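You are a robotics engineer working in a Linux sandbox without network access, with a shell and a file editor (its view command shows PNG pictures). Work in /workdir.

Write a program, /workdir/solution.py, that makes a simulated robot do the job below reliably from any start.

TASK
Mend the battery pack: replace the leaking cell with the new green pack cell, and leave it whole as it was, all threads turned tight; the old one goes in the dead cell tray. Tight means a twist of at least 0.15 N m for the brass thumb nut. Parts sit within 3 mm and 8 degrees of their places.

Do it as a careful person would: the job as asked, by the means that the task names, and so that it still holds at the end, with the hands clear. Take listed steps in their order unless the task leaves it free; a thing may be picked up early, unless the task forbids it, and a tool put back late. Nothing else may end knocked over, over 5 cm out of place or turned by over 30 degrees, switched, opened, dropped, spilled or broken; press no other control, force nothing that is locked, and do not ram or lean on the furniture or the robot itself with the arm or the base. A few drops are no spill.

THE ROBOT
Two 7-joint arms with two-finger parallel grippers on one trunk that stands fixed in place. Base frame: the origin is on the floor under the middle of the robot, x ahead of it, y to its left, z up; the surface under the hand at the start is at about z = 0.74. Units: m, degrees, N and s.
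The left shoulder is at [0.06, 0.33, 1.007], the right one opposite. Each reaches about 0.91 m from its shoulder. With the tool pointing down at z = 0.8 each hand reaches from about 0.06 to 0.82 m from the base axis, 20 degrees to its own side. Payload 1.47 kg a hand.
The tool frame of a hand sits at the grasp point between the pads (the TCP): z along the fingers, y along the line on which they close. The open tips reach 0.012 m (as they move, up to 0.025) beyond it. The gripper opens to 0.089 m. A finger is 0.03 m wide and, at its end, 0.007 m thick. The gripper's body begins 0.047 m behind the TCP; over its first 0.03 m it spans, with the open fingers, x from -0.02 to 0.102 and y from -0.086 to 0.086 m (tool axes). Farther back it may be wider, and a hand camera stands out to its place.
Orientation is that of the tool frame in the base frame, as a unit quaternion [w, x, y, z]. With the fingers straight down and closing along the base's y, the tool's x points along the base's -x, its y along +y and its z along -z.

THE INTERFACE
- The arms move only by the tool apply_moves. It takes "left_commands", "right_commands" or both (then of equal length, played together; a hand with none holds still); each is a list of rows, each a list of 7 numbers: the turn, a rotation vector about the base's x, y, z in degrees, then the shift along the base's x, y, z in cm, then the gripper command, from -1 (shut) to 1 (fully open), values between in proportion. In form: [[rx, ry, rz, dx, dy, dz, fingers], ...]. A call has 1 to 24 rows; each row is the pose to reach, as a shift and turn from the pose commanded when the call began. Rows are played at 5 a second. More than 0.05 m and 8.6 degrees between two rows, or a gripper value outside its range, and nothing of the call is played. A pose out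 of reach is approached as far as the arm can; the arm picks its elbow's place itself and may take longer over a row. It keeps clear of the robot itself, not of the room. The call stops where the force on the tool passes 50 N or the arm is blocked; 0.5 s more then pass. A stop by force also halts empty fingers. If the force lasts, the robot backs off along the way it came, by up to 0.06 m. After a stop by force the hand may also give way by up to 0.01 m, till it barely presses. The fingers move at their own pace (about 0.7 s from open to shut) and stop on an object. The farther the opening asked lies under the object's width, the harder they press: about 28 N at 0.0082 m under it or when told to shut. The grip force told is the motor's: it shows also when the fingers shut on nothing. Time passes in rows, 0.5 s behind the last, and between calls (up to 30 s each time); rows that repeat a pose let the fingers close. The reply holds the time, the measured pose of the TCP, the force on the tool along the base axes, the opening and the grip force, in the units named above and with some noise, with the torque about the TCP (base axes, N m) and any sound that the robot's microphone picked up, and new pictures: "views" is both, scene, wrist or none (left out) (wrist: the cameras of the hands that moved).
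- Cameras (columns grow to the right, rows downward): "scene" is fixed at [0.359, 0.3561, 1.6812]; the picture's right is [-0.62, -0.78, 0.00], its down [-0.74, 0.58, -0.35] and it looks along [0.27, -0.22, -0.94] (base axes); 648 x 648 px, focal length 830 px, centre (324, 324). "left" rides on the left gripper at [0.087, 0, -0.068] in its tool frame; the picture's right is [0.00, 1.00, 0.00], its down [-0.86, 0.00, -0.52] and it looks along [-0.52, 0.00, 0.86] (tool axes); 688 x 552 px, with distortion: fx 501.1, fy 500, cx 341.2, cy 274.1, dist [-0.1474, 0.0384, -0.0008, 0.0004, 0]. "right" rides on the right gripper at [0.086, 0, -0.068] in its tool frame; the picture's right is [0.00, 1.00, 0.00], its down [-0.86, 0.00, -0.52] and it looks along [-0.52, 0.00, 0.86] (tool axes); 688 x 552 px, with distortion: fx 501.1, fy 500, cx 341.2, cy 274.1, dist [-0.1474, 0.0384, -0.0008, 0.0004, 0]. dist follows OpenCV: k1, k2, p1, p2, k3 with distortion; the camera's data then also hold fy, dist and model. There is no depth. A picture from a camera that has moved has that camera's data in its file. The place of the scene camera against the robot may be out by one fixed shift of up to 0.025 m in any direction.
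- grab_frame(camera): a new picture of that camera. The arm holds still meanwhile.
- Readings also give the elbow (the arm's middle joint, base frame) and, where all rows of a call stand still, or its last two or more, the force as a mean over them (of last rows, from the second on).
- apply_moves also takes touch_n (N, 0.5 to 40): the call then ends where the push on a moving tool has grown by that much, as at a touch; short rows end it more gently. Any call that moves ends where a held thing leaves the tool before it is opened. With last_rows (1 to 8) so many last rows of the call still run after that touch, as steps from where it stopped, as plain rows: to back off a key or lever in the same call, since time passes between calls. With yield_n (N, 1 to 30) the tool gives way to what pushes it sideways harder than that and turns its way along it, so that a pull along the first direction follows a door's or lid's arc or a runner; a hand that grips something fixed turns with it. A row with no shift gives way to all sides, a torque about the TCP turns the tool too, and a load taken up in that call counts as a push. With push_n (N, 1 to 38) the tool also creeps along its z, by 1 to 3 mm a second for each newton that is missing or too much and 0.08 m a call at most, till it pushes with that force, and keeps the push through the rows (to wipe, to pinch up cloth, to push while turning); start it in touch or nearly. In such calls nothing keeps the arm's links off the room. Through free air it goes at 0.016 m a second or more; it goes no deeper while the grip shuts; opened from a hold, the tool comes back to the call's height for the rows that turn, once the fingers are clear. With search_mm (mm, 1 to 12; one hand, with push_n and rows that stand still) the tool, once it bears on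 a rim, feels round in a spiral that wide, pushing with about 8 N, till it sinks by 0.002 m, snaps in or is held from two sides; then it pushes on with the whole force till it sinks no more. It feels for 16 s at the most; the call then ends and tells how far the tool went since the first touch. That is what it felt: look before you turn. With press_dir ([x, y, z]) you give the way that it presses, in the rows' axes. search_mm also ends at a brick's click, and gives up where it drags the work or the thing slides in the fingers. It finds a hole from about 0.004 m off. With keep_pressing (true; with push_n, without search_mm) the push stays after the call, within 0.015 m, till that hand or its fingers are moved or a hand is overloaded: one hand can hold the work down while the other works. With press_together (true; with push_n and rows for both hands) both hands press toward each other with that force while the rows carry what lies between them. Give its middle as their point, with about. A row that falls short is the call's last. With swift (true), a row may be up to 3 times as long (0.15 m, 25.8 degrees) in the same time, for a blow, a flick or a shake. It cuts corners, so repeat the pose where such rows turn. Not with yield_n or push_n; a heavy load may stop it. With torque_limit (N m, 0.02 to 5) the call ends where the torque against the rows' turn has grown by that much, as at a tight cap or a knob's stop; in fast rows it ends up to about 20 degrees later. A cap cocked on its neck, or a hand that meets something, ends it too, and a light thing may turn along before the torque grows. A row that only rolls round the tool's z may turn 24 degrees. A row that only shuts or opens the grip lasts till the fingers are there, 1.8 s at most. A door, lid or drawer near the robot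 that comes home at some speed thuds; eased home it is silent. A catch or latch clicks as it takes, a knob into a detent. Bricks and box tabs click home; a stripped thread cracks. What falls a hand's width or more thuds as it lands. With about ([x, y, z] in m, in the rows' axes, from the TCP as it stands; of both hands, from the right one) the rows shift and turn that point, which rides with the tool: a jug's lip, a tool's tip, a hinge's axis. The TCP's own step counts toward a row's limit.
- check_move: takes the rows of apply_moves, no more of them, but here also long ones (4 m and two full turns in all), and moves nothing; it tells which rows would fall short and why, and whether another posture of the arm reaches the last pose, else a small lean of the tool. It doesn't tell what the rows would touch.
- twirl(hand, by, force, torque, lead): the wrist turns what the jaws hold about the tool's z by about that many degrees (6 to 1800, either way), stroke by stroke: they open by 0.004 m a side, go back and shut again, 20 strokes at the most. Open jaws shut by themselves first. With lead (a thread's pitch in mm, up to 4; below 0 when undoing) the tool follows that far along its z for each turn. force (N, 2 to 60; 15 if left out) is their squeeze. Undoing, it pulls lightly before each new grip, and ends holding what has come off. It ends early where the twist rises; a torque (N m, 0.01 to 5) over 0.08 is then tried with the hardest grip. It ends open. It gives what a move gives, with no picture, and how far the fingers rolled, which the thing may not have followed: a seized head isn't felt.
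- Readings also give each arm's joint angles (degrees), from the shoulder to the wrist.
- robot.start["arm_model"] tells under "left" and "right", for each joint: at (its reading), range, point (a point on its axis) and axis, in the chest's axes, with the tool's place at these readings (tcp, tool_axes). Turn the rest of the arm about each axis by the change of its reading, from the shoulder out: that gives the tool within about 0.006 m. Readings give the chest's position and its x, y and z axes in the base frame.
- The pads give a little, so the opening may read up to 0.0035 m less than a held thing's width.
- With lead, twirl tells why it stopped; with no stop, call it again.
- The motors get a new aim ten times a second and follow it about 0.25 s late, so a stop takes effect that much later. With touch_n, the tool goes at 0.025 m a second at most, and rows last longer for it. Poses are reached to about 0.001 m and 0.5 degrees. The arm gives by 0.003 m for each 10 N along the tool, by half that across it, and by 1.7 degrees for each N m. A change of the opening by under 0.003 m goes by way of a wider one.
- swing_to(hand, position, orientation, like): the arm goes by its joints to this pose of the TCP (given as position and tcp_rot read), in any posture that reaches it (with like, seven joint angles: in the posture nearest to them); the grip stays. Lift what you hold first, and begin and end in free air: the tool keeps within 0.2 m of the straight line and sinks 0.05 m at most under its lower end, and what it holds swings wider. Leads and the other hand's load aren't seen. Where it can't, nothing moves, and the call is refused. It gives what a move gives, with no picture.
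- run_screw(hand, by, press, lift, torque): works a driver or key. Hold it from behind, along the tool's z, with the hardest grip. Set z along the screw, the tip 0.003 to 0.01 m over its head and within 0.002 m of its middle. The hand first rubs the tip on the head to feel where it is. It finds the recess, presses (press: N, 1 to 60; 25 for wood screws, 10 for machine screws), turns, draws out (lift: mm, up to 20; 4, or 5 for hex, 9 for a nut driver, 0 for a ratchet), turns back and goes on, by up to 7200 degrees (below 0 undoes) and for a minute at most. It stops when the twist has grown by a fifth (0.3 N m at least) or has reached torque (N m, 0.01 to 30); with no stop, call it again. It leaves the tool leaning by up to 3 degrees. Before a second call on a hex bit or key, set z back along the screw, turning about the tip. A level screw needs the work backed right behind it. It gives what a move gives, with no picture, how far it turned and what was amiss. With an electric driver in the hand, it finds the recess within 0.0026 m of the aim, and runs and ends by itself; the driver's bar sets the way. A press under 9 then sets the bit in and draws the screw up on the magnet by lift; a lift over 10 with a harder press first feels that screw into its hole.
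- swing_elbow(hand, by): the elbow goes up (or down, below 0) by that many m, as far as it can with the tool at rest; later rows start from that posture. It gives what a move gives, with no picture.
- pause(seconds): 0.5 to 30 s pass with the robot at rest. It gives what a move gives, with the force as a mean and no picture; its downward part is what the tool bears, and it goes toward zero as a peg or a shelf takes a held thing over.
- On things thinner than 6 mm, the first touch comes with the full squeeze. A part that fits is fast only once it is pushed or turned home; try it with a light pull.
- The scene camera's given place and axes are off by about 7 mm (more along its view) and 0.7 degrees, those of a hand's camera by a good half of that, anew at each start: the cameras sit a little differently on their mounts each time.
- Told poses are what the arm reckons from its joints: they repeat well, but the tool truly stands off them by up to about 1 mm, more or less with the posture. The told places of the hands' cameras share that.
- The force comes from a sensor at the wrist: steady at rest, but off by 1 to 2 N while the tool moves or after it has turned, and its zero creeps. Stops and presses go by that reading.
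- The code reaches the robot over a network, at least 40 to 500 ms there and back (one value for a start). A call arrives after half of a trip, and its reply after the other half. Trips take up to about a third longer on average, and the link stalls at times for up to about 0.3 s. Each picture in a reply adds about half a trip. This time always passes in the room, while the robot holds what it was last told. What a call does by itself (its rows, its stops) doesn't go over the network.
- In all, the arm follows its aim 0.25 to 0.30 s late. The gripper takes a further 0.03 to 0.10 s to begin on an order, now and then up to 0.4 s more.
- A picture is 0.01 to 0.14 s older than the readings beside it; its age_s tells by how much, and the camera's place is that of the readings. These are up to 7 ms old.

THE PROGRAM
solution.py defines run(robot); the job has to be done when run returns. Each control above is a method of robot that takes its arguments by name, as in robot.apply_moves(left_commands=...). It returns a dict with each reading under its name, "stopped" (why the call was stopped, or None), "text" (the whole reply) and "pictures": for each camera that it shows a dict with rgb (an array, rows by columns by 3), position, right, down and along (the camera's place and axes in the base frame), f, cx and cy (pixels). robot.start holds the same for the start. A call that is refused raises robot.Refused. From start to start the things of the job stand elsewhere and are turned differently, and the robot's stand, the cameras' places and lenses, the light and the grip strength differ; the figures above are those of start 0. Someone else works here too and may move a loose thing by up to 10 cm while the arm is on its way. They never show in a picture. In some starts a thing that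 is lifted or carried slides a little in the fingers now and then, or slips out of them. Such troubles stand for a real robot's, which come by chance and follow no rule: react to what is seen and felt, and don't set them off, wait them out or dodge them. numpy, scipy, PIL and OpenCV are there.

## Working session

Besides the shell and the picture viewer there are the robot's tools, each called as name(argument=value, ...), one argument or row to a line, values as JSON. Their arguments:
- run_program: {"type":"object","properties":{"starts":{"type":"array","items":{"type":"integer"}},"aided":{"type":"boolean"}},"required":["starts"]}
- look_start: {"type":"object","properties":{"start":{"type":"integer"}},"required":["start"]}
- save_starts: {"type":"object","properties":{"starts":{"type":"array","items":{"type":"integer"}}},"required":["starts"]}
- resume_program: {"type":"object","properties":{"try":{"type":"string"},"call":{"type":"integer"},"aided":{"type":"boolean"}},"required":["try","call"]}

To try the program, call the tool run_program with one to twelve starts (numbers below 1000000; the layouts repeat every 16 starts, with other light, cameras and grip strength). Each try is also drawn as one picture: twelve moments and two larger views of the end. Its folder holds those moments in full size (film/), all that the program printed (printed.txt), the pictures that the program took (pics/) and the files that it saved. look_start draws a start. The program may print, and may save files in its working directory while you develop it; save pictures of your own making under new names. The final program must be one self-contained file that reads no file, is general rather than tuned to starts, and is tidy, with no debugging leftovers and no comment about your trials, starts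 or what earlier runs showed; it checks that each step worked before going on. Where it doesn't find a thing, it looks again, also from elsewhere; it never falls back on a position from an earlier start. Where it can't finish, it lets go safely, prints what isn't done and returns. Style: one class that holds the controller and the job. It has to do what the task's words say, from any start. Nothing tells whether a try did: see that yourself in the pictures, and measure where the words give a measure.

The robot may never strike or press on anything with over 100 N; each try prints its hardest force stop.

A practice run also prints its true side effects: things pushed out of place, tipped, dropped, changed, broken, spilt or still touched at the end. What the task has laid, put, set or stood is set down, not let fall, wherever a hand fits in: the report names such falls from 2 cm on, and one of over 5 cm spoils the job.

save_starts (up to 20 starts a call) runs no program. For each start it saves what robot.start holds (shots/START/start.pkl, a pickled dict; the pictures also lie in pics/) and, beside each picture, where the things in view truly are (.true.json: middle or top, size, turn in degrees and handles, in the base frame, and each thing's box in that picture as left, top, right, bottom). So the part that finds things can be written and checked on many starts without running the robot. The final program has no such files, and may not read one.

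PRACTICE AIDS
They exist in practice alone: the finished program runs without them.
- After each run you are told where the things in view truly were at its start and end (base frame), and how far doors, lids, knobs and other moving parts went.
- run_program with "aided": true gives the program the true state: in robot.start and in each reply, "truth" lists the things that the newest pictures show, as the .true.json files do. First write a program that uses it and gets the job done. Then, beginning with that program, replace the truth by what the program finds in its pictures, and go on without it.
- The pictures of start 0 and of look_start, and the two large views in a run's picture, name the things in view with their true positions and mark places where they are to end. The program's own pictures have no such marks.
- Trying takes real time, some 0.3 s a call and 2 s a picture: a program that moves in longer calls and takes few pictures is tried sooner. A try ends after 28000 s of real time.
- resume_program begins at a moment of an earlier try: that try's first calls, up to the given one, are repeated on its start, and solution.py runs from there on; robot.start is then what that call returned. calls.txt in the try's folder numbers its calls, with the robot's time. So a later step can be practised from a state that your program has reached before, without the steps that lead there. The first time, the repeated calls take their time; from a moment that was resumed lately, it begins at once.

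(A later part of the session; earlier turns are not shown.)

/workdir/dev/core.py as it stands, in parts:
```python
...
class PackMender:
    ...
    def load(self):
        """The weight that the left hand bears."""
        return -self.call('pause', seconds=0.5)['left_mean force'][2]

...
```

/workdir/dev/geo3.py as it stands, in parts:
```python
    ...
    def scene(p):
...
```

```bash
cd /workdir; cat src/f_job.py src/z_run.py
```

```text
    # Keeping track

    def look(self, thing, view=None):
        """Measures a loose thing anew; tells how far from its last place it now is."""
        before, view = thing.place, view or self.snap()
        fit = self.fit(self.group(thing), [view], thing.slack)
        if fit.support > 0.5:
            thing.place = fit.pose
        elif not self.find(thing, [view]):
            thing.lost = True
            raise RuntimeError(f'the {thing.name} is not where it was')
        return apart(before, thing.place)

    def search(self, thing):
        """Looks for a thing from over its last place, then from all the lookouts."""
        self.fingers(0.06)
        nearby = [] if thing.place is None else [
            partial(self.viewpoint, thing.place, height, yaws)
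            for height, yaws in ((0.2, WORKING_YAWS[:9]), (0.25, WORKING_YAWS[9:]))]
        for lookout in nearby + [partial(raised, pose, 0) for pose in LOOKOUTS]:
            self.travel(lookout())
            if self.find(thing, [self.snap()]):
                return
        raise RuntimeError(f'the {thing.name} is nowhere to be seen')

    def gauge(self, view):
        """Measures how the held thing sits in the fingers."""
        fit = self.fit([self.held], [view], IN_HAND)
        if fit.support > 0.4:
            self.held.place = inv(self.hand()) @ fit.pose

    def gap(self, part):
        """How far a part is above its place in the pack."""
        return (inv(self.base.place @ part.home) @ self.pose(part))[2, 3]

    def share(self, view, solid, mask):
        """How much of a solid's picture lies in the mask."""
        inside = self.covered(view, [solid]) & ~self.covered(view, view.fingers, 7)
        return (inside & mask).sum() / max(inside.sum(), 1)

    # Handling

    def reach_for(self, thing, fitting=False):
        """Brings the open fingers round a thing, following it if it has moved."""
        loose = self.base if thing.on == 'pack' else thing
        self.fingers(thing.opening + 0.01 * (loose is thing))
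        grasp = self.grasp(thing, fitting)
        for _ in range(5):
            self.travel(raised(self.pose(thing) @ grasp, 0.065))
            moved = self.look(loose)
            if moved < 0.015:
                self.settle(raised(self.pose(thing) @ grasp, 0.065))
                touched = self.creep(self.pose(thing) @ grasp)
                moved = self.look(loose)
                if moved < 0.003:
                    if touched:
                        raise RuntimeError(f'something is in the way of the {thing.name}')
                    self.settle(self.pose(thing) @ grasp)
                    return
                self.move(raised(self.hand(), 0.065))
            if moved > 0.015:
                grasp = self.grasp(thing, fitting)
        raise RuntimeError(f'the {thing.name} keeps moving')

    def grip(self, thing):
        self.fingers(0)
        if abs(self.reading['left_grip_width'] - thing.width) > 0.004:
            self.fingers(thing.opening)
            raise RuntimeError(f'the fingers missed the {thing.name}')

    def take(self, thing):
        """Notes that the gripped thing now goes with the hand, square between the fingers."""
        x, _, z, yaw, pitch, _ = figures(inv(self.hand()) @ self.pose(thing))
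        thing.on, thing.place = 'hand', frame(x, 0, z, 180 * round(yaw / 180), pitch)
        self.held = thing

    def release(self, on):
        thing = self.held
        self.leave(thing, on)
        self.fingers(thing.opening)

    def pick_up(self, thing, fitting=False):
        self.reach_for(thing, fitting)
        self.grip(thing)
        self.take(thing)
        self.move(raised(self.hand(), 0.03), step=0.01)

    def set_down(self, goal):
        """Lowers the held thing until it rests, with the hand at goal, and lets go."""
        thing = self.held
        self.travel(raised(goal, 0.035))
        self.approach(raised(goal, 0.008))
        if not self.feel(-0.018, 2.5):
            raise RuntimeError(f'the {thing.name} found nothing to rest on')
        self.release('table')
        self.move(raised(self.hand(), 0.04), step=0.015)

    def park(self):
        thing = self.held
        self.gauge(self.snap())
        goal = self.choose(*self.parking(thing))
        spot = figures(goal @ thing.place)[:4]
        self.set_down(goal)
        thing.place = frame(*spot)

    def hold_down(self, part):
        """Has the right hand press on the pack's floor, out of the way of the part's grasp."""
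        def grasp():
            return self.pose(part) @ self.grasp(part)

        if self.right_hand and self.can_reach(left=grasp()):
            return
        self.let_up()
        self.travel(self.viewpoint(self.base.place, 0.2))
        self.look(self.base)
        for stance in self.stances()[self.attempt::4][:15]:
            self.right_hand = obstacle(hand_solids(0), stance)
            if self.can_reach(left=grasp(), right=stance):
                break
        else:
            self.right_hand = None
            raise RuntimeError('the right hand cannot get at the pack')
        self.opening['right'] = 0
        behind = raised(stance @ frame(z=0.13), 0.03)
        for stop in (raised(behind, 0.1), behind, raised(stance @ frame(z=0.02), 0.03)):
            self.move(stop, 'right')
        if self.creep(raised(stance, 0.012), 'right') or not self.feel(-0.018, 3, 'right'):
            self.let_up()
            raise RuntimeError("the right hand missed the pack's floor")
        self.play([((0, 0, 0), (0, 0, 0))] * 6, 'right',
                  push_n=30, press_dir=[0, 0, -1], keep_pressing=True)

    def let_up(self):
        if self.right_hand:
            stance = self.right_hand.place
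            behind = raised(stance @ frame(z=0.13), 0.04)
            self.move(raised(stance @ frame(z=0.01), 0.04), 'right', step=0.01)
            for stop in (behind, raised(behind, 0.1), RIGHT_REST):
                self.move(stop, 'right')
            self.right_hand = None

    def lift_off(self, part):
        """Draws the gripped part up out of the pack."""
        start, load = self.hand(), self.load()
        self.take(part)
        if self.feel(0.02, 20) or self.load() - load > 2.5:
            self.creep(start)
            self.release('pack')
            raise RuntimeError(f'the {part.name} does not come off')
        self.move(raised(self.hand(), PACK_TOP + 0.012 - part.home[2, 3] - self.gap(part)), step=0.012)

    def seat(self, part):
        """Brings the held part down on its place in the pack and pushes it home."""
        slack = THREAD_LENGTH + 0.002 if part.colour == 'brass' else 0.002
        for nudge in ((0, 0), (0, 0), (0.0015, 0), (-0.0015, 0), (0, 0.0015), (0, -0.0015)):
            home = frame(*nudge) @ part.home

            def goal(rise):
                return raised(self.base.place @ home @ inv(part.place), rise)

            high, low = PACK_TOP + 0.012 - home[2, 3], part.entry + 0.003
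            self.travel(goal(high))
            self.aim(part)
            self.settle(goal(high))
            if not self.creep(goal(low)):
                self.aim(part)
                self.settle(goal(low))
                self.feel(-low - 0.003 - part.force / 1500, part.force)
                if self.gap(part) < slack:
                    return
            self.move(raised(self.hand(), high - self.gap(part)), step=0.008)
        raise RuntimeError(f'the {part.name} does not go into its place')

    def aim(self, part):
        """Measures the held part and, unless that hides it, the pack."""
        view = self.snap()
        self.gauge(view)
        if part is not self.cover:
            self.look(self.base, view)

    def touch_top(self, part, force):
        """Presses on a part with the shut fingertips; gives the height of its top over the due one."""
        top = part.home @ frame(z=max(solid[:, 2].max() for solid, _ in part.shape) + FINGERTIP)
        goal = frame(*(self.base.place @ top)[:3, 3], self.yaw(self.hand()))
        self.move(raised(goal, 0.012))
        self.fingers(0)
        if not self.feel(-0.02 - force / 1500, force):
            raise RuntimeError(f'the {part.name} is not to be felt')
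        height = (self.hand() - goal)[2, 3]
        self.move(raised(goal, 0.02), step=0.01)
        return height

    def grip_nut(self, nut, yaw):
        """Turns the open hand back to yaw round a nut on its stud, centres it and grips."""
        self.fingers(nut.opening)
        self.roll(yaw - self.yaw(self.hand()))
        if self.look(self.base) > 0.005:
            raise RuntimeError('the pack has shifted')
        self.settle(frame(*self.pose(nut)[:3, 3], yaw) @ frame(z=nut.grip))
        self.grip(nut)

    def unscrew(self, nut):
        """Turns a nut off its stud and ends holding it."""
        self.reach_for(nut)
        low, high = self.sweep(nut)
        lead = (high - low) / 360 * THREAD_PITCH
        for _ in range(int(2 * THREAD_LENGTH / lead)):
            self.grip_nut(nut, low)
            rise = min(lead, THREAD_LENGTH - self.gap(nut))
            self.roll(high - low, rise)
            nut.place = raised(nut.place, rise)
            if self.gap(nut) > THREAD_LENGTH - 1e-5:
                start, load = self.hand(), self.load()
                if not self.feel(0.004, 2) and self.load() - load < 1:
                    return
                self.settle(start)
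        raise RuntimeError('the thumb nut does not come loose')

    def screw(self, nut):
        """Turns a nut that stands on its stud down to the cover."""
        low, high = self.sweep(nut)
        lead = (high - low) / 360 * THREAD_PITCH
        for _ in range(int(2 * THREAD_LENGTH / lead)):
            self.grip_nut(nut, high)
            seated = self.roll(low - high, -lead - 0.0007, torque_limit=0.08)
            self.fingers(nut.opening)
            fit = self.fit([nut], [self.snap()], ON_STUD)
            nut.place = inv(self.base.place) @ fit.pose
            if seated and self.gap(nut) < 0.0012:
                return
        raise RuntimeError('the thumb nut does not run down its thread')

    def tighten(self, nut):
        low, high = self.sweep(nut)
        for _ in range(6):
            self.grip_nut(nut, min((low + high) / 2 + 15, high))
            before = self.base.place
            reply = self.call('twirl', hand='left', by=30, force=60, torque=TIGHT,
                              lead=THREAD_PITCH * 1000)
            self.opening['left'] = self.reading['left_grip_width']
            self.fingers(nut.opening)
            self.look(self.base)
            if abs(figures(inv(before) @ self.base.place)[3]) > 8:
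                raise RuntimeError('the pack turns with the thumb nut')
            if 'torque asked' in (reply['stopped'] or ''):
                return
        raise RuntimeError('the thumb nut does not get tight')

    # The steps of the job

    def survey(self):
        """Maps the table, finds the things and learns how the camera sits on the hand."""
        self.move(RIGHT_REST, 'right')
        lookouts = [frame(0.02 * np.sin(2 * self.attempt), -0.01 * self.attempt) @ pose for pose in LOOKOUTS]
        self.move(raised(self.hand(), max(lookouts[0][2, 3] - self.hand()[2, 3], 0)))
        x, y, z, w = Rotation.from_matrix(lookouts[0][:3, :3] @ TOOL_TO_HAND).as_quat()
        self.call('swing_to', hand='left', position=lookouts[0][:3, 3].tolist(),
                  orientation=[float(w), float(x), float(y), float(z)], like=LEFT_POSTURE)
        self.fingers(FULL_OPENING)
        views = []
        for lookout in lookouts:
            self.move(lookout)
            views.append(self.snap())
        self.balance(views)
        self.base.on, self.base.place = 'table', frame(z=-1)
        self.carve(views)
        if not self.find(self.base, views, 0.4):
            raise RuntimeError('the pack is nowhere to be seen')
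        self.carve(views)
        near = []
        for yaws in np.array_split(WORKING_YAWS, 3):
            self.travel(self.viewpoint(self.base.place, 0.17, [yaws[len(yaws) // 2]]))
            near.append(self.snap())
        self.calibrate(near, views)
        self.travel(raised(self.pose(self.cover) @ self.grasp(self.cover), 0.05))
        self.table += self.touch_top(self.cover, 2.5)
        self.base.place[2, 3] = self.table
        self.calibrate(near, views)
        self.carve(views + near)
        for thing in (self.tray, self.new_cell):
            if not self.find(thing, views + near):
                self.search(thing)
        self.carve(views + near)

    def calibrate(self, near, far):
        """Fits the pack's place and the camera's mount to several views at once."""
        for views in (near, near + far):
            fit = self.fit(self.group(self.base), views, STANDING, mount_slack=ON_MOUNT)
            self.base.place = fit.pose
        if fit.support < 0.6:
            self.mount = np.eye(4)
            raise RuntimeError('the views of the pack do not agree')

    def remove(self, part):
        """Takes a part out of the pack and ends holding it."""
        if part.clipped:
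            self.hold_down(part)
        if part.colour == 'brass':
            self.unscrew(part)
        else:
            self.reach_for(part)
            self.grip(part)
        self.lift_off(part)

    def take_off(self, part):
        if part.on == 'pack':
            self.remove(part)
            self.park()

    def inspect_cells(self):
        """Finds which cell leaks and which way round each one lies, by its red band."""
        self.fingers(0.06)
        self.travel(self.viewpoint(self.base.place, 0.14 + 0.01 * self.attempt))
        view = self.snap()
        self.look(self.base, view)
        (body, _), (band, _) = CELL['shape']
        slots = []
        for y in SLOTS:
            homes = [frame(0, y, 0.012, yaw) for yaw in (0, 180)]
            red = [self.share(view, placed(self.base.place @ home, band), self.tinted(view, 'red'))
                   for home in homes]
            home = homes[np.argmax(red)]
            green = self.share(view, placed(self.base.place @ home, body), self.tinted(view, 'green'))
            slots.append((green, abs(red[0] - red[1]), home))
        slots.sort(key=lambda slot: slot[0])
        if slots[0][0] > slots[1][0] / 2 or slots[0][1] < 0.1:
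            raise RuntimeError('the leaking cell cannot be told from the others')
        for cell, (_, _, home) in zip((self.old_cell, *self.good_cells), slots):
            cell.on, cell.home, cell.place = 'pack', home, home
        self.new_cell.home = self.old_cell.home

    def discard(self, cell):
        """Lays the cell in the tray."""
        if cell.on == 'pack':
            self.remove(cell)
        elif not self.in_tray(cell):
            self.pick_up(cell)
        if self.held:
            self.travel(self.viewpoint(self.tray.place, 0.15))
            self.look(self.tray)
            poses = np.array([
                self.tray.place @ frame(x, 0, TRAY_FLOOR + CELL_RADIUS + 0.033 * np.sin(np.radians(abs(pitch))), yaw, pitch, roll)
                @ frame(z=-CELL_RADIUS) @ inv(cell.place)
                for x, yaw, pitch, roll in product((0, -0.01, 0.01), (0, 180), (0, -10, 10, -18, 18), (0, -8, 8))])
            field = self.field(self.others([cell, self.tray]))
            self.set_down(self.choose(poses, self.merit(field, poses, self.body(cell.opening))))
            if not self.in_tray(cell):
                cell.lost = True
                raise RuntimeError('the leaking cell is not in the tray')

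    def in_tray(self, cell):
        self.fingers(0.06)
        self.travel(self.viewpoint(self.tray.place, 0.15))
        view = self.snap()
        self.look(self.tray, view)
        floor = placed(self.tray.place, TRAY['shape'][1][0])
        return self.share(view, floor, self.tinted(view, cell.colour)) > 0.05

    def put_on(self, part):
        """Fits a part into the pack; one that sits wrong from an earlier attempt comes off first."""
        self.take_off(part)
        self.let_up()
        if part is self.cover:
            self.travel(self.viewpoint(self.base.place, 0.14))
            self.look(self.base)
        self.pick_up(part, fitting=True)
        if part.colour == 'brass':
            yaw = self.sweep(part)[1] + figures(part.place)[3] - figures(self.base.place)[3]
            part.home = frame(*part.home[:3, 3], yaw)
        self.seat(part)
        self.release('pack')
        if part.colour == 'brass':
            part.place = raised(part.home, self.gap(part))
            self.screw(part)
        else:
            part.place = part.home
            if abs(self.touch_top(part, part.force)) > 0.0015:
                raise RuntimeError(f'the {part.name} does not sit in its place')

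    def finish_nut(self, nut):
        self.reach_for(nut)
        self.tighten(nut)

    def withdraw(self):
        self.let_up()
        self.move(raised(self.hand(), max(self.table + 0.2 - self.hand()[2, 3], 0)))

    def recover(self):
        """Frees the left hand and finds again whatever has gone missing."""
        if not self.held and self.opening['left'] == 0:
            self.fingers(self.reading['left_grip_width'] + 0.005)
        self.move(raised(self.hand(), max(self.table + 0.15 - self.hand()[2, 3], 0)), step=0.01)
        if self.held:
            self.park()
        for thing in self.things:
            if thing.lost:
                self.search(thing)

    def steps(self):
        layers = [*self.nuts, self.cover, self.board, *self.bars]
        return [
            ('look the table over', self.survey),
            *[(f'take off the {part.name}', partial(self.take_off, part)) for part in layers],
            ('find the leaking cell', self.inspect_cells),
            ('put the leaking cell in the tray', partial(self.discard, self.old_cell)),
            *[(f'fit the {part.name}', partial(self.put_on, part))
              for part in (self.new_cell, *layers[::-1])],
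            *[('tighten the thumb nut', partial(self.finish_nut, nut)) for nut in self.nuts[::-1]],
            ('draw the hands back', self.withdraw)]

    def persist(self, label, step):
        """Runs a step until it works, six times at the most; tells whether it did."""
        for self.attempt in range(6):
            try:
                if self.attempt:
                    self.recover()
                step()
                return True
            except (RuntimeError, self.robot.Refused) as trouble:
                print(f'Trying to {label}: {trouble}')
        return False

    def mend(self):
        steps = self.steps()
        while steps and self.persist(*steps[0]):
            steps.pop(0)
        if steps:
            self.persist('let go', self.give_up)
            print('Not done:', ', '.join(label for label, _ in steps))
        else:
            print('The pack is mended.')

    def give_up(self):
        for thing in self.things:
            thing.lost = False
        self.recover()
        self.withdraw()
def run(robot):
    PackMender(robot).mend()
```

```bash
cd /workdir; cat src/c_see.py; cat dev/devclass.py dev/tail_all.py dev/fk.py dev/off.py build.py; ls runs dev tmp | head -100
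```

```text
    # Where things are

    def pose(self, thing):
        if thing.on == 'pack':
            return self.base.place @ thing.place
        return self.hand() @ thing.place if thing.on == 'hand' else thing.place

    def leave(self, thing, on):
        """Notes that a thing now rests, where it is, on the table, the pack or who knows what."""
        pose = self.pose(thing)
        thing.on, thing.place = on, inv(self.base.place) @ pose if on == 'pack' else pose
        if thing is self.held:
            self.held = None

    def group(self, thing):
        """The thing and all that moves with it."""
        return [thing] + [part for part in self.things if thing is self.base and part.on == 'pack']

    def solids(self, things):
        return [(placed(self.pose(thing), solid), colour)
                for thing in things if thing.on for solid, colour in thing.shape]

    def others(self, things):
        everything = self.things + [self.right_hand] * bool(self.right_hand)
        return [other for other in everything if not any(other is thing for thing in things)]

    # Seeing

    def snap(self):
        picture = self.call('grab_frame', camera='left')['pictures']['left']
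        camera = frame(*picture['position'])
        axes = np.transpose([picture['right'], picture['down'], picture['along']])
        camera[:3, :3] = Rotation.from_matrix(axes).as_matrix()
        fingers = [placed(self.hand(), solid)
                   for solid in hand_solids(self.reading['left_grip_width'])[:8]]
        return SimpleNamespace(
            rgb=picture['rgb'].astype(np.float32), camera=camera, fingers=fingers, mixes={},
            focus=np.array([picture['f'], picture.get('fy', picture['f'])]),
            centre=np.array([picture['cx'], picture['cy']]),
            dist=np.array(picture.get('dist', np.zeros(5))))

    def project(self, view, points, mount=None):
        camera = view.camera @ (self.mount if mount is None else mount)
        local = (points - camera[:3, 3]) @ camera[:3, :3]
        x, y = np.moveaxis(local[..., :2] / np.maximum(local[..., 2:], 0.005), -1, 0)
        square = np.minimum(x * x + y * y, 1.5)
        k1, k2, p1, p2, k3 = view.dist
        scale = 1 + square * (k1 + square * (k2 + square * k3))
        x_near, y_near = np.clip(x, -1.2, 1.2), np.clip(y, -1.2, 1.2)
        cross = 2 * x_near * y_near
        bent = [x * scale + p1 * cross + p2 * (square + 2 * x_near ** 2),
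                y * scale + p2 * cross + p1 * (square + 2 * y_near ** 2)]
        return np.stack(bent, -1) * view.focus + view.centre

    def on_level(self, view, pixels, height):
        """The places at that height over the table which the pixels show."""
        camera = view.camera @ self.mount
        flat = (np.reshape(pixels, (-1, 1, 2)) - view.centre) / view.focus
        flat = cv2.undistortPoints(flat, np.eye(3), view.dist)[:, 0]
        rays = np.c_[flat, np.ones(len(flat))] @ camera[:3, :3].T
        drop = self.table + height - camera[2, 3]
        return camera[:2, 3] + rays[:, :2] * drop / np.minimum(rays[:, 2:], -0.05)

    def outline(self, view, solid):
        """Points about four pixels apart on a solid's silhouette, and its direction there."""
        camera = view.camera @ self.mount
        local = (solid - camera[:3, 3]) @ camera[:3, :3]
        flat = local[:, :2] / np.maximum(local[:, 2:], 0.005) * view.focus
        hull = cv2.convexHull(flat.astype(np.float32), returnPoints=False).ravel()
        ahead = np.roll(hull, -1)
        counts = np.clip(norm(flat[ahead] - flat[hull], axis=1) // 4, 1, 60).astype(int)
        sides = np.repeat(solid[ahead] - solid[hull], counts, 0)
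        shares = np.concatenate([(np.arange(count) + 0.5) / count for count in counts])
        return np.repeat(solid[hull], counts, 0) + sides * shares[:, None], sides

    def paint(self, mask, pixels, rim=0):
        polygon = [np.round(np.clip(pixels, -9999, 9999)).astype(np.int32)]
        cv2.fillPoly(mask, polygon, 1)
        if rim:
            cv2.polylines(mask, polygon, True, 1, 2 * rim)

    def covered(self, view, solids, rim=0):
        """The mask of the pixels that the solids take up."""
        mask = np.zeros(view.rgb.shape[:2], np.uint8)
        for solid in solids:
            self.paint(mask, self.project(view, self.outline(view, solid)[0]), rim)
        return mask > 0

    def tinted(self, view, colour):
        """The mask of the pixels that have this colour."""
        if 'hsv' not in view.mixes:
            even = cv2.GaussianBlur(view.rgb * self.white.astype(np.float32), (0, 0), 1)
            view.mixes['hsv'] = cv2.split(cv2.cvtColor(even, cv2.COLOR_RGB2HSV))
        hue, saturation, value = view.mixes['hsv']
        if colour == 'dark':
            return value < 85
        _, (low, high), least = COLOURS[colour]
        return ((hue - low) % 360 < high - low) & (saturation > least) & (value > 25)

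    def edges(self, view, shape, front, reach):
        """Looks across the unhidden outline of a shape for the edges of its colours.

        Gives for each point of the outline: the point, the outward direction in the picture,
        the pixel of the edge, whether there is one and whether the point can be seen.
        """
        hidden = self.covered(view, view.fingers, 7).astype(np.uint8)
        own, size = np.zeros_like(hidden), np.array(hidden.shape[::-1])
        layers = [(*part, own) for part in shape] + [(solid, None, hidden) for solid in front]
        marks = []
        for solid, colour, mask in sorted(layers, key=lambda layer: -layer[0][:, 2].max()):
            points, sides = self.outline(view, solid)
            pixels = self.project(view, points)
            if colour:
                along = self.project(view, points + 1e-3 * sides) - pixels
                out = along[:, ::-1] * (1, -1) / (norm(along, axis=1, keepdims=True) + 1e-12)
                column, row = np.clip(pixels, 0, size - 1).astype(int).T
                inside = np.all((pixels > 3) & (pixels < size - 4), 1)
                offset, found = self.steepest(view, colour, pixels, out, reach)
                mark = (points, out, pixels + out * offset[:, None], found,
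                        inside & (hidden[row, column] == 0))
                marks.append([entry[own[row, column] == 0] for entry in mark])
            self.paint(mask, pixels, 2)
        return [np.concatenate(column) for column in zip(*marks)]

    def steepest(self, view, colour, pixels, out, reach):
        """How far out from each pixel the colour falls off most, and whether it clearly does."""
        if colour not in view.mixes:
            mix = view.rgb @ (COLOURS[colour][0] * self.white).astype(np.float32)
            view.mixes[colour] = cv2.GaussianBlur(mix, (0, 0), 0.8)
        offsets = np.arange(-reach - 2, reach + 3)
        grid = (pixels[:, None] + out[:, None] * offsets[:, None]).astype(np.float32)
        line = cv2.remap(view.mixes[colour], grid, None, cv2.INTER_LINEAR,
                         borderMode=cv2.BORDER_REPLICATE)
        fall = (line[:, :-2] - line[:, 2:]) / 2
        best = np.argmax(fall[:, 1:-1], 1) + 1
        before, peak, after = (fall[np.arange(len(fall)), best + k] for k in (-1, 0, 1))
        fine = np.clip((before - after) / np.minimum(2 * (before - 2 * peak + after), -1e-6), -1, 1)
        return best - 1 - reach + fine, (peak > 4) & (peak >= before) & (peak >= after)

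    def fit(self, things, views, slack, start=None, mount_slack=(0,) * 6, reaches=(16, 8, 4, 3)):
        """Shifts a rigid group of things until its outlines lie on the edges in the views.

        Gives the first thing's pose, the share of the visible outline that lies on an edge and
        the share of the outline that is visible. With mount_slack it also corrects the camera.
        """
        first = things[0]
        start = self.pose(first) if start is None else start
        shape = [(placed(np.eye(4) if thing is first else thing.place, solid), colour)
                 for thing in things for solid, colour in thing.shape]
        front = [solid for solid, _ in self.solids(self.others(things))]
        mount, scale = self.mount, np.r_[slack, mount_slack]
        state, nudges = np.zeros(12), 1e-3 * np.eye(12)[scale > 0]

        def poses(state):
            return start @ frame(*(state * scale)[:6]), mount @ frame(*(state * scale)[6:])

        def misses(state):
            pose, camera = poses(state)
            return np.concatenate([
                ((self.project(view, placed(pose, points), camera) - edge) * out).sum(1)
                for view, (points, out, edge) in zip(views, marks)])

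        for reach in reaches:
            pose, self.mount = poses(state)
            marks, visible = [], []
            for view in views:
                points, out, edge, found, seen = self.edges(
                    view, [(placed(pose, solid), colour) for solid, colour in shape], front, reach)
                used = found & seen
                marks.append((placed(inv(pose), points[used]), out[used], edge[used]))
                visible += list(seen)
            for soft in (reach, reach / 3, max(reach / 8, 0.6)):
                miss = misses(state)
                slope = np.array([misses(state + nudge) - miss for nudge in nudges]) * 1e3
                weighted = slope / (1 + (miss / soft) ** 2)
                state[scale > 0] -= np.linalg.solve(weighted @ slope.T + 4 * np.eye(len(slope)),
                                                    weighted @ miss + 4 * state[scale > 0])
        pose, self.mount = poses(state)
        support = np.sum(abs(misses(state)) < 1.5) / max(np.sum(visible), 25)
        return SimpleNamespace(pose=pose, support=support, seen=np.mean(visible))

    def guesses(self, thing, view):
        """Poses in which the thing could lie, from patches of its colour and size."""
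        shell = self.cover if thing is self.base and self.cover.on == 'pack' else thing
        same = [solid for solid, colour in self.solids(self.others(self.group(thing)))
                if colour == shell.colour]
        mask = self.tinted(view, shell.colour) & ~self.covered(view, same + view.fingers, 4)
        mask = cv2.morphologyEx(mask.astype(np.uint8), cv2.MORPH_CLOSE, np.ones((5, 5)))
        body = shell.shape[0][0] if shell is thing else placed(shell.place, shell.shape[0][0])
        size, middle = np.ptp(body, axis=0), (body.min(0) + body.max(0)) / 2
        wanted = np.sort(size[:2])
        for contour in cv2.findContours(mask, cv2.RETR_EXTERNAL, cv2.CHAIN_APPROX_NONE)[0]:
            places = self.on_level(view, contour, middle[2]).astype(np.float32)
            centre, sides, angle = cv2.minAreaRect(places)
            if np.all((np.sort(sides) > 0.65 * wanted) & (np.sort(sides) < 1.3 * wanted + size[2])):
                angle += 90 * (sides[0] < sides[1])
                for turn in (0, 180) if wanted[1] > 1.3 * wanted[0] else (0, 90, 180, 270):
                    yield frame(*centre, self.table, angle + turn) @ frame(-middle[0])

    def find(self, thing, views, least=0.55):
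        """Looks for a loose thing anywhere on the table in the views; tells whether it is there."""
        inland = self.distances(self.ground)
        fits = [self.fit(self.group(thing), [view], thing.slack, guess)
                for view in views for guess in self.guesses(thing, view)
                if inland[self.cell_of(guess[:3, 3])] < thing.shape[0][0][:, 1].max() + 0.015]
        fits = [fit for fit in fits if fit.support > least and fit.seen > 0.5]
        if fits:
            thing.on, thing.lost = 'table', False
            thing.place = max(fits, key=lambda fit: fit.support * (1 + fit.seen)).pose
        return bool(fits)
import pickle, time, traceback, os, sys, zlib


def fmt(pose):
    f = figures(pose)
    return f'[{f[0]:.4f} {f[1]:.4f} {f[2]:.4f} | {f[3]:.1f} {f[4]:.1f} {f[5]:.1f}]'


class Dev(PackMender):
    def __init__(self, robot):
        super().__init__(robot)
        self.log = open('log.txt', 'w', buffering=1)
        self.calls = 0
        self.shots = 0
        self.cpu = time.process_time()

    def say(self, *words):
        print(*words, file=self.log)

    def who(self):
        names, f = [], sys._getframe(2)
        while f and len(names) < 5:
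            if f.f_code.co_name not in ('call', 'play', '<genexpr>', '<listcomp>', 'run', 'snap', 'fit', 'persist', 'mend', 'wrapped', '<module>', '_run_code', '_run_module_as_main'):
                names.append(f.f_code.co_name)
            f = f.f_back
        return '<'.join(names[:4])

    def call(self, control, **arguments):
        spent = time.process_time() - self.cpu
        try:
            reply = super().call(control, **arguments)
        except self.robot.Refused as error:
            self.say('REFUSED', control, error)
            raise
        self.cpu = time.process_time()
        self.calls += 1
        side = 'right' if 'right_commands' in arguments and 'left_commands' not in arguments else 'left'
        opts = {k: (len(v) if 'commands' in k else v) for k, v in arguments.items()}
        r = self.reading
        if control == 'check_move':
            self.say(f'{self.calls} check', reply['text'][:300].replace('\n', ' | '))
        elif control != 'grab_frame':
            self.say(f"{self.calls} t={r['time_s']} {self.who()} {control if control != 'apply_moves' else ''}{list(opts.values())} {side[0]}{fmt(self.hand(side))} F{r[side + '_force']} T{r[side + '_torque'][2]} w{r[side + '_grip_width']}"
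                     + ' j' + ','.join(f'{a:.0f}' for a in r[side + '_joint angles']) + (f' cpu{spent:.1f}' if spent > 1 else '')
                     + (f" HEARD {reply['heard']}" if reply.get('heard') else '') + (f" STOP {reply['stopped'][:(30 if 'asked' in reply['stopped'] else 200)]}" if reply.get('stopped') else ''))
        return reply

    def snap(self):
        view = super().snap()
        self.shots += 1
        view.number = self.shots
        meta = {k: v for k, v in vars(view).items() if k not in ('rgb', 'mixes')}
        meta.update(truth=self.reading.get('truth'), hand=self.hand(), call=self.calls, state=self.state(small=True))
        os.makedirs('v', exist_ok=True)
        pickle.dump(meta, open(f'v/{self.shots:03d}.pkl', 'wb'))
        cv2.imwrite(f'v/{self.shots:03d}.png', view.rgb[..., ::-1].astype(np.uint8))
        self.say(f'{self.calls} VIEW {self.shots} {self.who()}')
        return view

    def fit(self, things, views, slack, *args, **options):
        before = self.pose(things[0]) if things[0].on else None
        result = super().fit(things, views, slack, *args, **options)
        self.say(f"   fit {things[0].name}({things[0].on}) v{[v.number for v in views]} {fmt(result.pose)} sup {result.support:.2f} seen {result.seen:.2f}",
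                 '' if before is None else 'd ' + fmt(inv(before) @ result.pose))
        return result

    def state(self, small=False):
        skip = ('robot', 'log', 'cpu', 'reading', 'calls', 'shots') + (('room', 'ground', 'views') if small else ())
        return zlib.compress(pickle.dumps({k: v for k, v in vars(self).items() if k not in skip}))

    def persist(self, label, step):
        self.number = getattr(self, 'number', -1) + 1
        if self.number < self.first:
            return True
        if self.number > self.last:
            raise SystemExit
        self.say(f'== STEP {self.number} {label} call {self.calls} t={self.reading["time_s"]}')
        open(f'state{self.number:02d}_{self.calls}.bin', 'wb').write(self.state())

        def wrapped():
            try:
                step()
            except RuntimeError as error:
                self.say('TROUBLE', error)
                raise
        return super().persist(label, wrapped)

    def recover(self):
        try:
            super().recover()
        except RuntimeError as error:
            self.say('TROUBLE in recover', error)
            raise

    def touch_top(self, part, force):
        height = super().touch_top(part, force)
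        self.say(f'   top of {part.name}: {height * 1000:.2f} mm')
        return height

    def release(self, on):
        if on == 'pack':
            self.say(f'   gap of {self.held.name}: {self.gap(self.held) * 1000:.2f} mm')
        super().release(on)

    def share(self, *args):
        share = super().share(*args)
        self.say(f'   share {share:.2f}')
        return share

    def calibrate(self, near, far):
        super().calibrate(near, far)
        self.say('   mount', fmt(self.mount), 'table', self.table)

    def choose(self, poses, merits):
        pose = super().choose(poses, merits)
        self.say('   chose', fmt(pose), np.sort(merits)[::-1][:4].round(4))
        return pose


def go(robot, last=99, resume=None):
    d = Dev(robot)
    d.first, d.last = 0, last
    if resume:
        vars(d).update(pickle.loads(zlib.decompress(open(resume, 'rb').read())))
        name = os.path.basename(resume)
        d.first, d.last, d.number, d.calls = int(name[5:7]), last, -1, int(name[8:-4])
    try:
        d.mend()
    except SystemExit:
        pass
    except Exception:
        d.say(traceback.format_exc()); print(traceback.format_exc())
    d.say('== END', d.reading['time_s'], 'cpu', time.process_time())
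def run(robot):
    go(robot)
import sys; sys.path.insert(0,'/workdir/dev')
from off import *
def chain(start, q, side='left'):
    M=start['arm_model'][side]; T=np.eye(4); pts=[]; axes=[]
    for at,p,a,x in zip(M['at'],M['point'],M['axis'],q):
        p=np.array(p); a=np.array(a)/norm(a)
        pts.append(placed(T,p)+start['chest position']); axes.append(T[:3,:3]@a)
        R=np.eye(4); R[:3,:3]=Rotation.from_rotvec(a*np.radians(x-at)).as_matrix(); R[:3,3]=p-R[:3,:3]@p
        T=T@R
    return np.array(pts),np.array(axes),placed(T,np.array(M['tcp']))+start['chest position']
import sys, glob, pickle, zlib, os, subprocess
subprocess.run([sys.executable, '/workdir/build.py', 'core'], stdout=subprocess.DEVNULL)
sys.path.insert(0, '/workdir/dev')
from core import *
np.set_printoptions(precision=4, suppress=True, linewidth=170)
def fmt(pose):
    f = figures(pose)
    return f'[{f[0]:.4f} {f[1]:.4f} {f[2]:.4f} | {f[3]:.1f} {f[4]:.1f} {f[5]:.1f}]'
def load(folder, n):
    v = SimpleNamespace(**pickle.load(open(f'{folder}/v/{n:03d}.pkl', 'rb')))
    v.rgb = cv2.imread(f'{folder}/v/{n:03d}.png')[..., ::-1].astype(np.float32); v.mixes = {}
    return v
def mender(start=0, view=None):
    s = pickle.load(open(f'/workdir/shots/{start % 16}/start.pkl', 'rb'))
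    m = PackMender(SimpleNamespace(start=s))
    if view is not None:
        vars(m).update(pickle.loads(zlib.decompress(view.state)))
        m.hand = lambda side='left': view.hand
    return m
def draw(m, view, things=None, colour=(255, 0, 255)):
    im = np.clip(view.rgb * m.white, 0, 255).astype(np.uint8).copy()
    for solid, c in m.solids(m.things if things is None else things):
        if c:
            for p in m.project(view, m.outline(view, solid)[0]):
                x, y = np.round(p).astype(int)
                if 0 <= x < im.shape[1] and 0 <= y < im.shape[0]: im[y, x] = colour
    return im
def sheet(ims, cols, scale=1.0, name='v'):
    ims = [cv2.resize(i if i.ndim == 3 else np.dstack([i] * 3), None, fx=scale, fy=scale, interpolation=cv2.INTER_AREA) for i in ims]
    h, w = max(i.shape[0] for i in ims), max(i.shape[1] for i in ims)
    W = np.zeros((h * -(-len(ims) // cols), w * cols, 3), np.uint8)
    for k, i in enumerate(ims):
        W[k // cols * h:k // cols * h + i.shape[0], k % cols * w:k % cols * w + i.shape[1]] = i
    cv2.imwrite(f'/workdir/tmp/{name}.png', W[..., ::-1])
def mapimg(m, heights=None, label=''):
    h = m.room if heights is None else heights
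    im = cv2.applyColorMap(np.clip(h / 0.25 * 255, 0, 255).astype(np.uint8), cv2.COLORMAP_TURBO)[..., ::-1].copy()
    im[m.ground & (h == 0)] = 200
    im[h >= 1] = 0
    im = im[::-1, ::-1].copy()
    cv2.putText(im, str(label), (5, 20), 0, 0.7, (255, 255, 255), 2)
    return im
"""build.py [tail]: joins src/*.py into solution.py; with a tail, the dev class and that tail's run()."""
import sys, glob
parts = [open(f).read() for f in sorted(glob.glob('/workdir/src/[a-y]_*.py'))]
text = '\n'.join(p.rstrip('\n') + '\n' for p in parts)
open('/workdir/dev/core.py', 'w').write(text)
if len(sys.argv) > 1:
    if sys.argv[1] != 'core':
        text += '\n\n' + open('/workdir/dev/devclass.py').read() + '\n\n' + open(f'/workdir/dev/tail_{sys.argv[1]}.py').read()
        open('/workdir/solution.py', 'w').write(text)
else:
    open('/workdir/solution.py', 'w').write(text + '\n\n' + open('/workdir/src/z_run.py').read())
compile(text, 'solution.py', 'exec')
print(len(text.split('\n')), 'lines')
dev:
base.py
core.py
devclass.py
fk.py
geo1.py
geo2.py
geo3.py
mask1.py
mont.py
off.py
sub.py
tail_all.py
tail_survey.py
vis.py

runs:
002_start0
003_start0
004_start0
005_start0
006_start0
007_start0
008_start0
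009_start0
010_start0
011_start0
012_start0
013_start1
013_start2
013_start3
013_start4
014_start0
015_start0
016_start0
017_start0
018_start0
019_start0
020_start0
021_start0
021_start1
021_start10
021_start11
021_start2
021_start3
021_start4
021_start5
021_start6
021_start7
021_start8
021_start9
022_start0
022_start3

tmp:
all.png
geo1.pkl
geo2.pkl
scenes0.png
scenes1.png
scenes2.png
scenes3.png
t1.py
t2.py
t3.py
t4.py
v.png
```

View /workdir/tmp/scenes0.png

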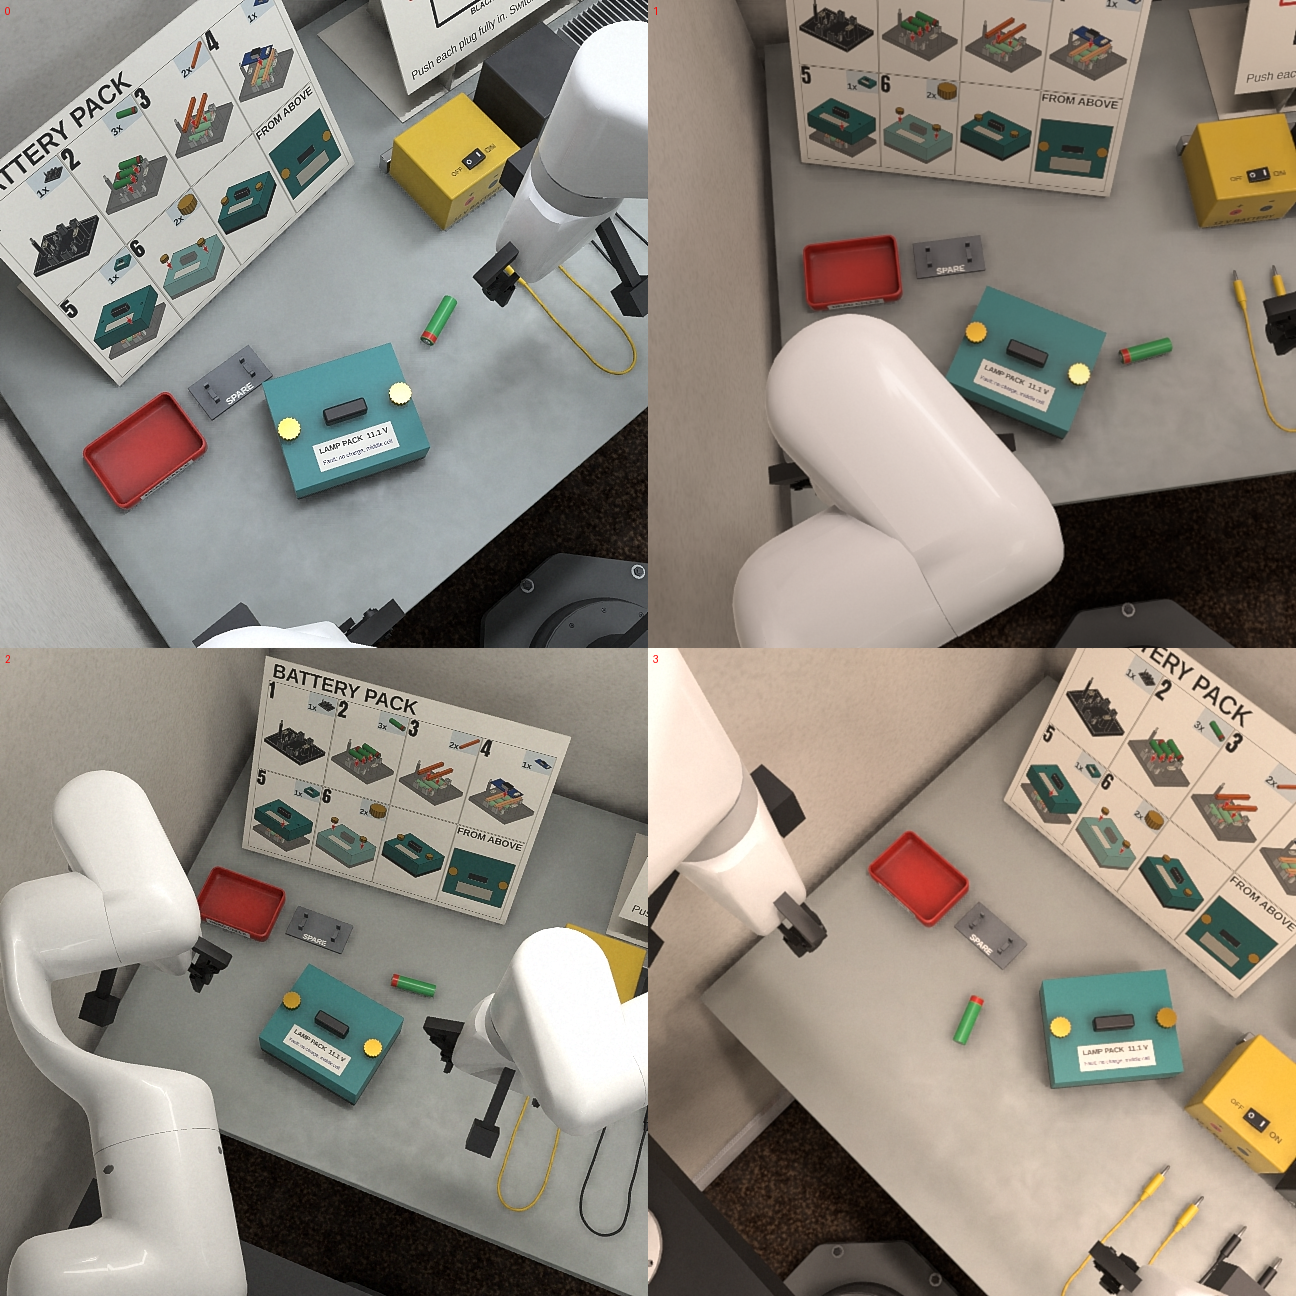

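```bash
cd /workdir; ls runs/022_start0 runs/022_start0/film; python - <<'E'
import pickle,json
s=pickle.load(open('shots/0/start.pkl','rb'))
for side in ('left','right'):
    M=s['arm_model'][side]
    print(side)
    for k,v in M.items(): print(' ',k,v)
E
cat shots/0/pics/*scene.true.json | python -c "
import json,sys
d=json.load(sys.stdin)
print(type(d))
for t in (d if isinstance(d,list) else d.get('things',d)): print(str(t)[:200])
"
```

```text
runs/022_start0:
calls.txt
film
film.png
log.txt
pics
printed.txt
solution.py
state00_0.bin
state01_37.bin
state02_170.bin
state03_281.bin
state04_308.bin
state05_419.bin
v

runs/022_start0/film:
00_0s.png
01_31s.png
02_66s.png
03_90s.png
04_114s.png
05_144s.png
06_206s.png
07_255s.png
08_319s.png
09_398s.png
10_549s.png
11_618s.png
left
  at [-42.77, -36.52, 19.31, 124.02, 11.26, 90.81, 153.0]
  range [[-175.0, 175.0], [-116.0, 118.0], [-175.0, 175.0], [-3.0, 181.0], [-175.0, 175.0], [-95.0, 178.0], [-175.0, 175.0]]
  point [[0.06, 0.33, 0.0], [0.06, 0.33, 0.0], [-0.068, 0.2116, 0.2355], [-0.027, 0.2259, 0.265], [0.2843, 0.3665, 0.3464], [0.2843, 0.3665, 0.3464], [0.3522, 0.401, 0.2495]]
  axis [[0.0, 0.0, -1.0], [-0.679, 0.7341, 0.0], [0.4369, 0.4041, -0.8036], [-0.4458, 0.8733, 0.1968], [-0.892, -0.4518, -0.016], [-0.4518, 0.8921, 0.0016], [-0.0008, -0.0023, 1.0]]
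  slides [False, False, False, False, False, False, False]
  tcp [0.3523, 0.4014, 0.0997]
  tool_axes [[-1.0, 0.0024, -0.0008], [0.0024, 1.0, 0.0023], [0.0008, 0.0023, -1.0]]
right
  at [20.26, 16.79, 19.49, 91.44, -5.77, 72.76, -139.35]
  range [[-175.0, 175.0], [-116.0, 118.0], [-175.0, 175.0], [-3.0, 181.0], [-175.0, 175.0], [-95.0, 178.0], [-175.0, 175.0]]
  point [[0.06, -0.33, 0.0], [0.06, -0.33, 0.0], [0.1394, -0.3007, 0.2805], [0.1778, -0.2678, 0.2662], [0.4482, -0.0456, 0.2384], [0.4482, -0.0456, 0.2384], [0.5058, 0.004, 0.1414]]
  axis [[0.0, 0.0, 1.0], [-0.3464, 0.9381, 0.0], [0.271, 0.1001, 0.9574], [-0.6261, 0.7738, 0.0964], [0.7241, 0.6228, -0.2963], [-0.652, 0.7582, 0.0004], [-0.0001, 0.0004, -1.0]]
  slides [False, False, False, False, False, False, False]
  tcp [0.5058, 0.0041, -0.0084]
  tool_axes [[-1.0, -0.0007, 0.0001], [-0.0007, 1.0, 0.0004], [-0.0001, 0.0004, -1.0]]
<class 'dict'>
{'name': 'battery pack base', 'centre': [0.539, 0.198, 0.776], 'size': [0.154, 0.128, 0.072], 'yaw': -110.0, 'tilt': 0, 'foot_top_z': [0.74, 0.812], 'box': [265, 397, 426, 500]}
{'name': 'battery pack cover', 'centre': [0.539, 0.198, 0.789], 'size': [0.154, 0.128, 0.066], 'yaw': -110.0, 'tilt': 0, 'foot_top_z': [0.756, 0.822], 'box': [262, 342, 430, 498]}
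{'name': 'green pack cell', 'centre': [0.57, 0.024, 0.749], 'size': [0.065, 0.018, 0.018], 'yaw': -68.0, 'tilt': 0, 'foot_top_z': [0.74, 0.758], 'box': [420, 295, 457, 346]}
{'name': 'brass thumb nut', 'centre': [0.56, 0.258, 0.809], 'size': [0.024, 0.024, 0.015], 'yaw': -110.0, 'tilt': 0, 'foot_top_z': [0.802, 0.817], 'box': [278, 418, 301, 442]}
{'name': 'brass thumb nut', 'centre': [0.517, 0.138, 0.809], 'size': [0.024, 0.024, 0.015], 'yaw': -110.0, 'tilt': 0, 'foot_top_z': [0.802, 0.817], 'box': [389, 383, 411, 406]}
{'name': 'dead cell tray', 'top': [0.656, 0.395, 0.744], 'size': [0.112, 0.078], 'yaw': 90.0}
{'name': 'battery box switch', 'centre': [0.686, -0.119, 0.827], 'handles': [[0.686, -0.128, 0.833]], 'moves': 'turns', 'axis': [1.0, 0.0, 0.0], 'pivot': [0.686, -0.12, 0.825], 'now': -12.0, 'shut_ope
{'name': 'yellow rig plug', 'centre': [0.569, -0.094, 0.745], 'size': [0.011, 0.011, 0.054], 'yaw': 90.0, 'tilt': 90, 'foot_top_z': [0.74, 0.751], 'box': [495, 253, 526, 285]}
{'name': 'yellow banana lead', 'centre': [0.458, -0.12, 0.742], 'corners': [[0.391, -0.1, 0.742], [0.39, -0.135, 0.742], [0.544, -0.146, 0.745], [0.544, -0.094, 0.745]], 'top_z': 0.745, 'box': [524, 2
{'name': 'yellow rig plug', 'centre': [0.569, -0.146, 0.745], 'size': [0.011, 0.011, 0.054], 'yaw': 90.0, 'tilt': 90, 'foot_top_z': [0.74, 0.751]}
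{'name': 'battery box', 'centre': [0.716, -0.12, 0.782], 'size': [0.115, 0.11, 0.085], 'yaw': -90.0, 'tilt': 0, 'foot_top_z': [0.74, 0.825], 'box': [389, 93, 520, 230]}
{'name': 'black rig plug', 'centre': [0.577, -0.204, 0.745], 'size': [0.011, 0.011, 0.054], 'yaw': 90.0, 'tilt': 90, 'foot_top_z': [0.74, 0.751]}
{'name': 'black banana lead', 'centre': [0.466, -0.23, 0.742], 'corners': [[0.404, -0.21, 0.742], [0.403, -0.252, 0.742], [0.552, -0.256, 0.745], [0.552, -0.204, 0.745]], 'top_z': 0.745, 'box': [591, 
{'name': 'black rig plug', 'centre': [0.577, -0.256, 0.745], 'size': [0.011, 0.011, 0.054], 'yaw': 90.0, 'tilt': 90, 'foot_top_z': [0.74, 0.751]}
{'name': 'ammeter', 'centre': [0.716, -0.252, 0.802], 'size': [0.1, 0.11, 0.125], 'yaw': -90.0, 'tilt': 0, 'foot_top_z': [0.74, 0.865], 'box': [473, 22, 577, 149]}
{'name': 'spare cell holder', 'centre': [0.666, 0.27, 0.749], 'size': [0.09, 0.05, 0.019], 'yaw': -90.0, 'tilt': 0, 'foot_top_z': [0.74, 0.759], 'box': [188, 345, 273, 421]}
```

```bash
cd /workdir; python - <<'E'
import json,glob
for s in range(16):
    f=glob.glob(f'shots/{s}/pics/*scene.true.json')[0]
    d=json.load(open(f))
    T={}
    for g in glob.glob(f'shots/{s}/pics/*.true.json'):
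        d=json.load(open(g))
        L=[v for v in d.values() if isinstance(v,list)][0]
        for t in L: T.setdefault(t['name'],t)
    def g(n):
        t=T.get(n)
        if not t: return '-'
        c=t.get('centre',t.get('top'))
        return f"({c[0]:.3f},{c[1]:.3f},{t.get('yaw')})"
    import pickle
    st=pickle.load(open(f'shots/{s}/start.pkl','rb'))
    print(s,'pack',g('battery pack base'),'tray',g('dead cell tray'),'cell',g('green pack cell'),'box',g('battery box'),'L',[round(a) for a in st['left_joint angles']],'R',[round(a) for a in st['right_joint angles']])
E
```

```text
0 pack (0.539,0.198,-110.0) tray (0.656,0.395,90.0) cell (0.570,0.024,-68.0) box (0.716,-0.120,-90.0) L [-43, -36, 19, 124, 11, 91, 153] R [20, 17, 20, 91, -6, 73, -139]
1 pack (0.553,0.197,-121.0) tray (0.706,0.395,90.0) cell (0.554,0.044,-82.0) box - L [-48, -34, 35, 127, 19, 83, 160] R [28, 8, 11, 86, -1, 87, -141]
2 pack (0.459,0.239,-100.0) tray (0.606,0.445,90.0) cell (0.581,0.160,-85.0) box (0.666,-0.070,-90.0) L [-60, -40, 30, 123, 19, 94, 145] R [44, 2, 4, 100, 0, 78, -132]
3 pack (0.666,0.070,-42.0) tray (0.656,0.395,90.0) cell (0.560,0.210,-159.0) box (0.716,-0.120,-90.0) L [-64, -24, 49, 108, 18, 88, 162] R [37, -7, -8, 116, -1, 70, -150]
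4 pack (0.437,0.313,-91.0) tray (0.606,0.495,90.0) cell (0.613,0.268,105.0) box (0.666,-0.020,-90.0) L [-40, -38, 12, 144, 7, 73, 147] R [42, 1, 5, 99, 0, 80, -133]
5 pack (0.536,0.157,-71.0) tray (0.706,0.445,90.0) cell (0.734,0.218,-68.0) box - L [-56, -39, 31, 122, 19, 93, 150] R [38, -6, 4, 105, 0, 81, -138]
6 pack (0.446,0.224,-126.0) tray (0.506,0.545,90.0) cell (0.425,0.392,170.0) box (0.566,0.030,-90.0) L [-43, -18, 16, 116, 5, 82, 151] R [18, 17, 23, 89, -7, 76, -139]
7 pack (0.488,0.126,-109.0) tray (0.556,0.445,90.0) cell (0.662,0.376,-146.0) box (0.616,-0.070,-90.0) L [-94, -16, 75, 109, 16, 76, 157] R [38, -8, 4, 109, 0, 79, -139]
8 pack (0.632,0.180,-61.0) tray (0.606,0.495,90.0) cell (0.363,0.140,-64.0) box (0.666,-0.020,-90.0) L [-87, -25, 54, 108, 20, 87, 144] R [24, 4, 13, 107, -1, 69, -143]
9 pack (0.553,0.193,-94.0) tray (0.656,0.395,90.0) cell (0.700,0.086,-1.0) box (0.716,-0.120,-90.0) L [-60, -40, 32, 121, 20, 94, 147] R [22, 18, 19, 83, -6, 80, -139]
10 pack (0.630,0.212,-107.0) tray (0.822,0.213,173.0) cell (0.718,0.523,-163.0) box - L [54, -43, -40, 129, -26, 86, -156] R [36, -10, 4, 110, 1, 80, -141]
11 pack (0.555,0.164,-22.0) tray (0.656,0.445,90.0) cell (0.731,0.157,-133.0) box (0.716,-0.070,-90.0) L [-40, -22, 18, 116, 7, 85, 156] R [29, 2, 6, 108, 0, 70, -145]
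12 pack (0.556,0.080,-103.0) tray (0.656,0.445,90.0) cell (0.499,0.313,48.0) box - L [-80, -29, 60, 123, 26, 74, 149] R [31, -4, 0, 110, 0, 74, -149]
13 pack (0.498,0.053,-112.0) tray (0.656,0.395,90.0) cell (0.656,0.100,-98.0) box - L [-64, -39, 48, 130, 28, 80, 152] R [53, -18, -15, 115, -5, 82, -140]
14 pack (0.423,0.200,-132.0) tray (0.606,0.445,90.0) cell (0.689,0.297,-114.0) box (0.666,-0.070,-90.0) L [-47, -28, 17, 121, 8, 85, 147] R [42, 19, 6, 87, -2, 74, -133]
15 pack (0.515,0.077,-130.0) tray (0.556,0.395,90.0) cell (0.631,0.222,1.0) box (0.616,-0.120,-90.0) L [-65, -37, 43, 115, 25, 93, 153] R [39, -6, 3, 106, 0, 80, -138]
```

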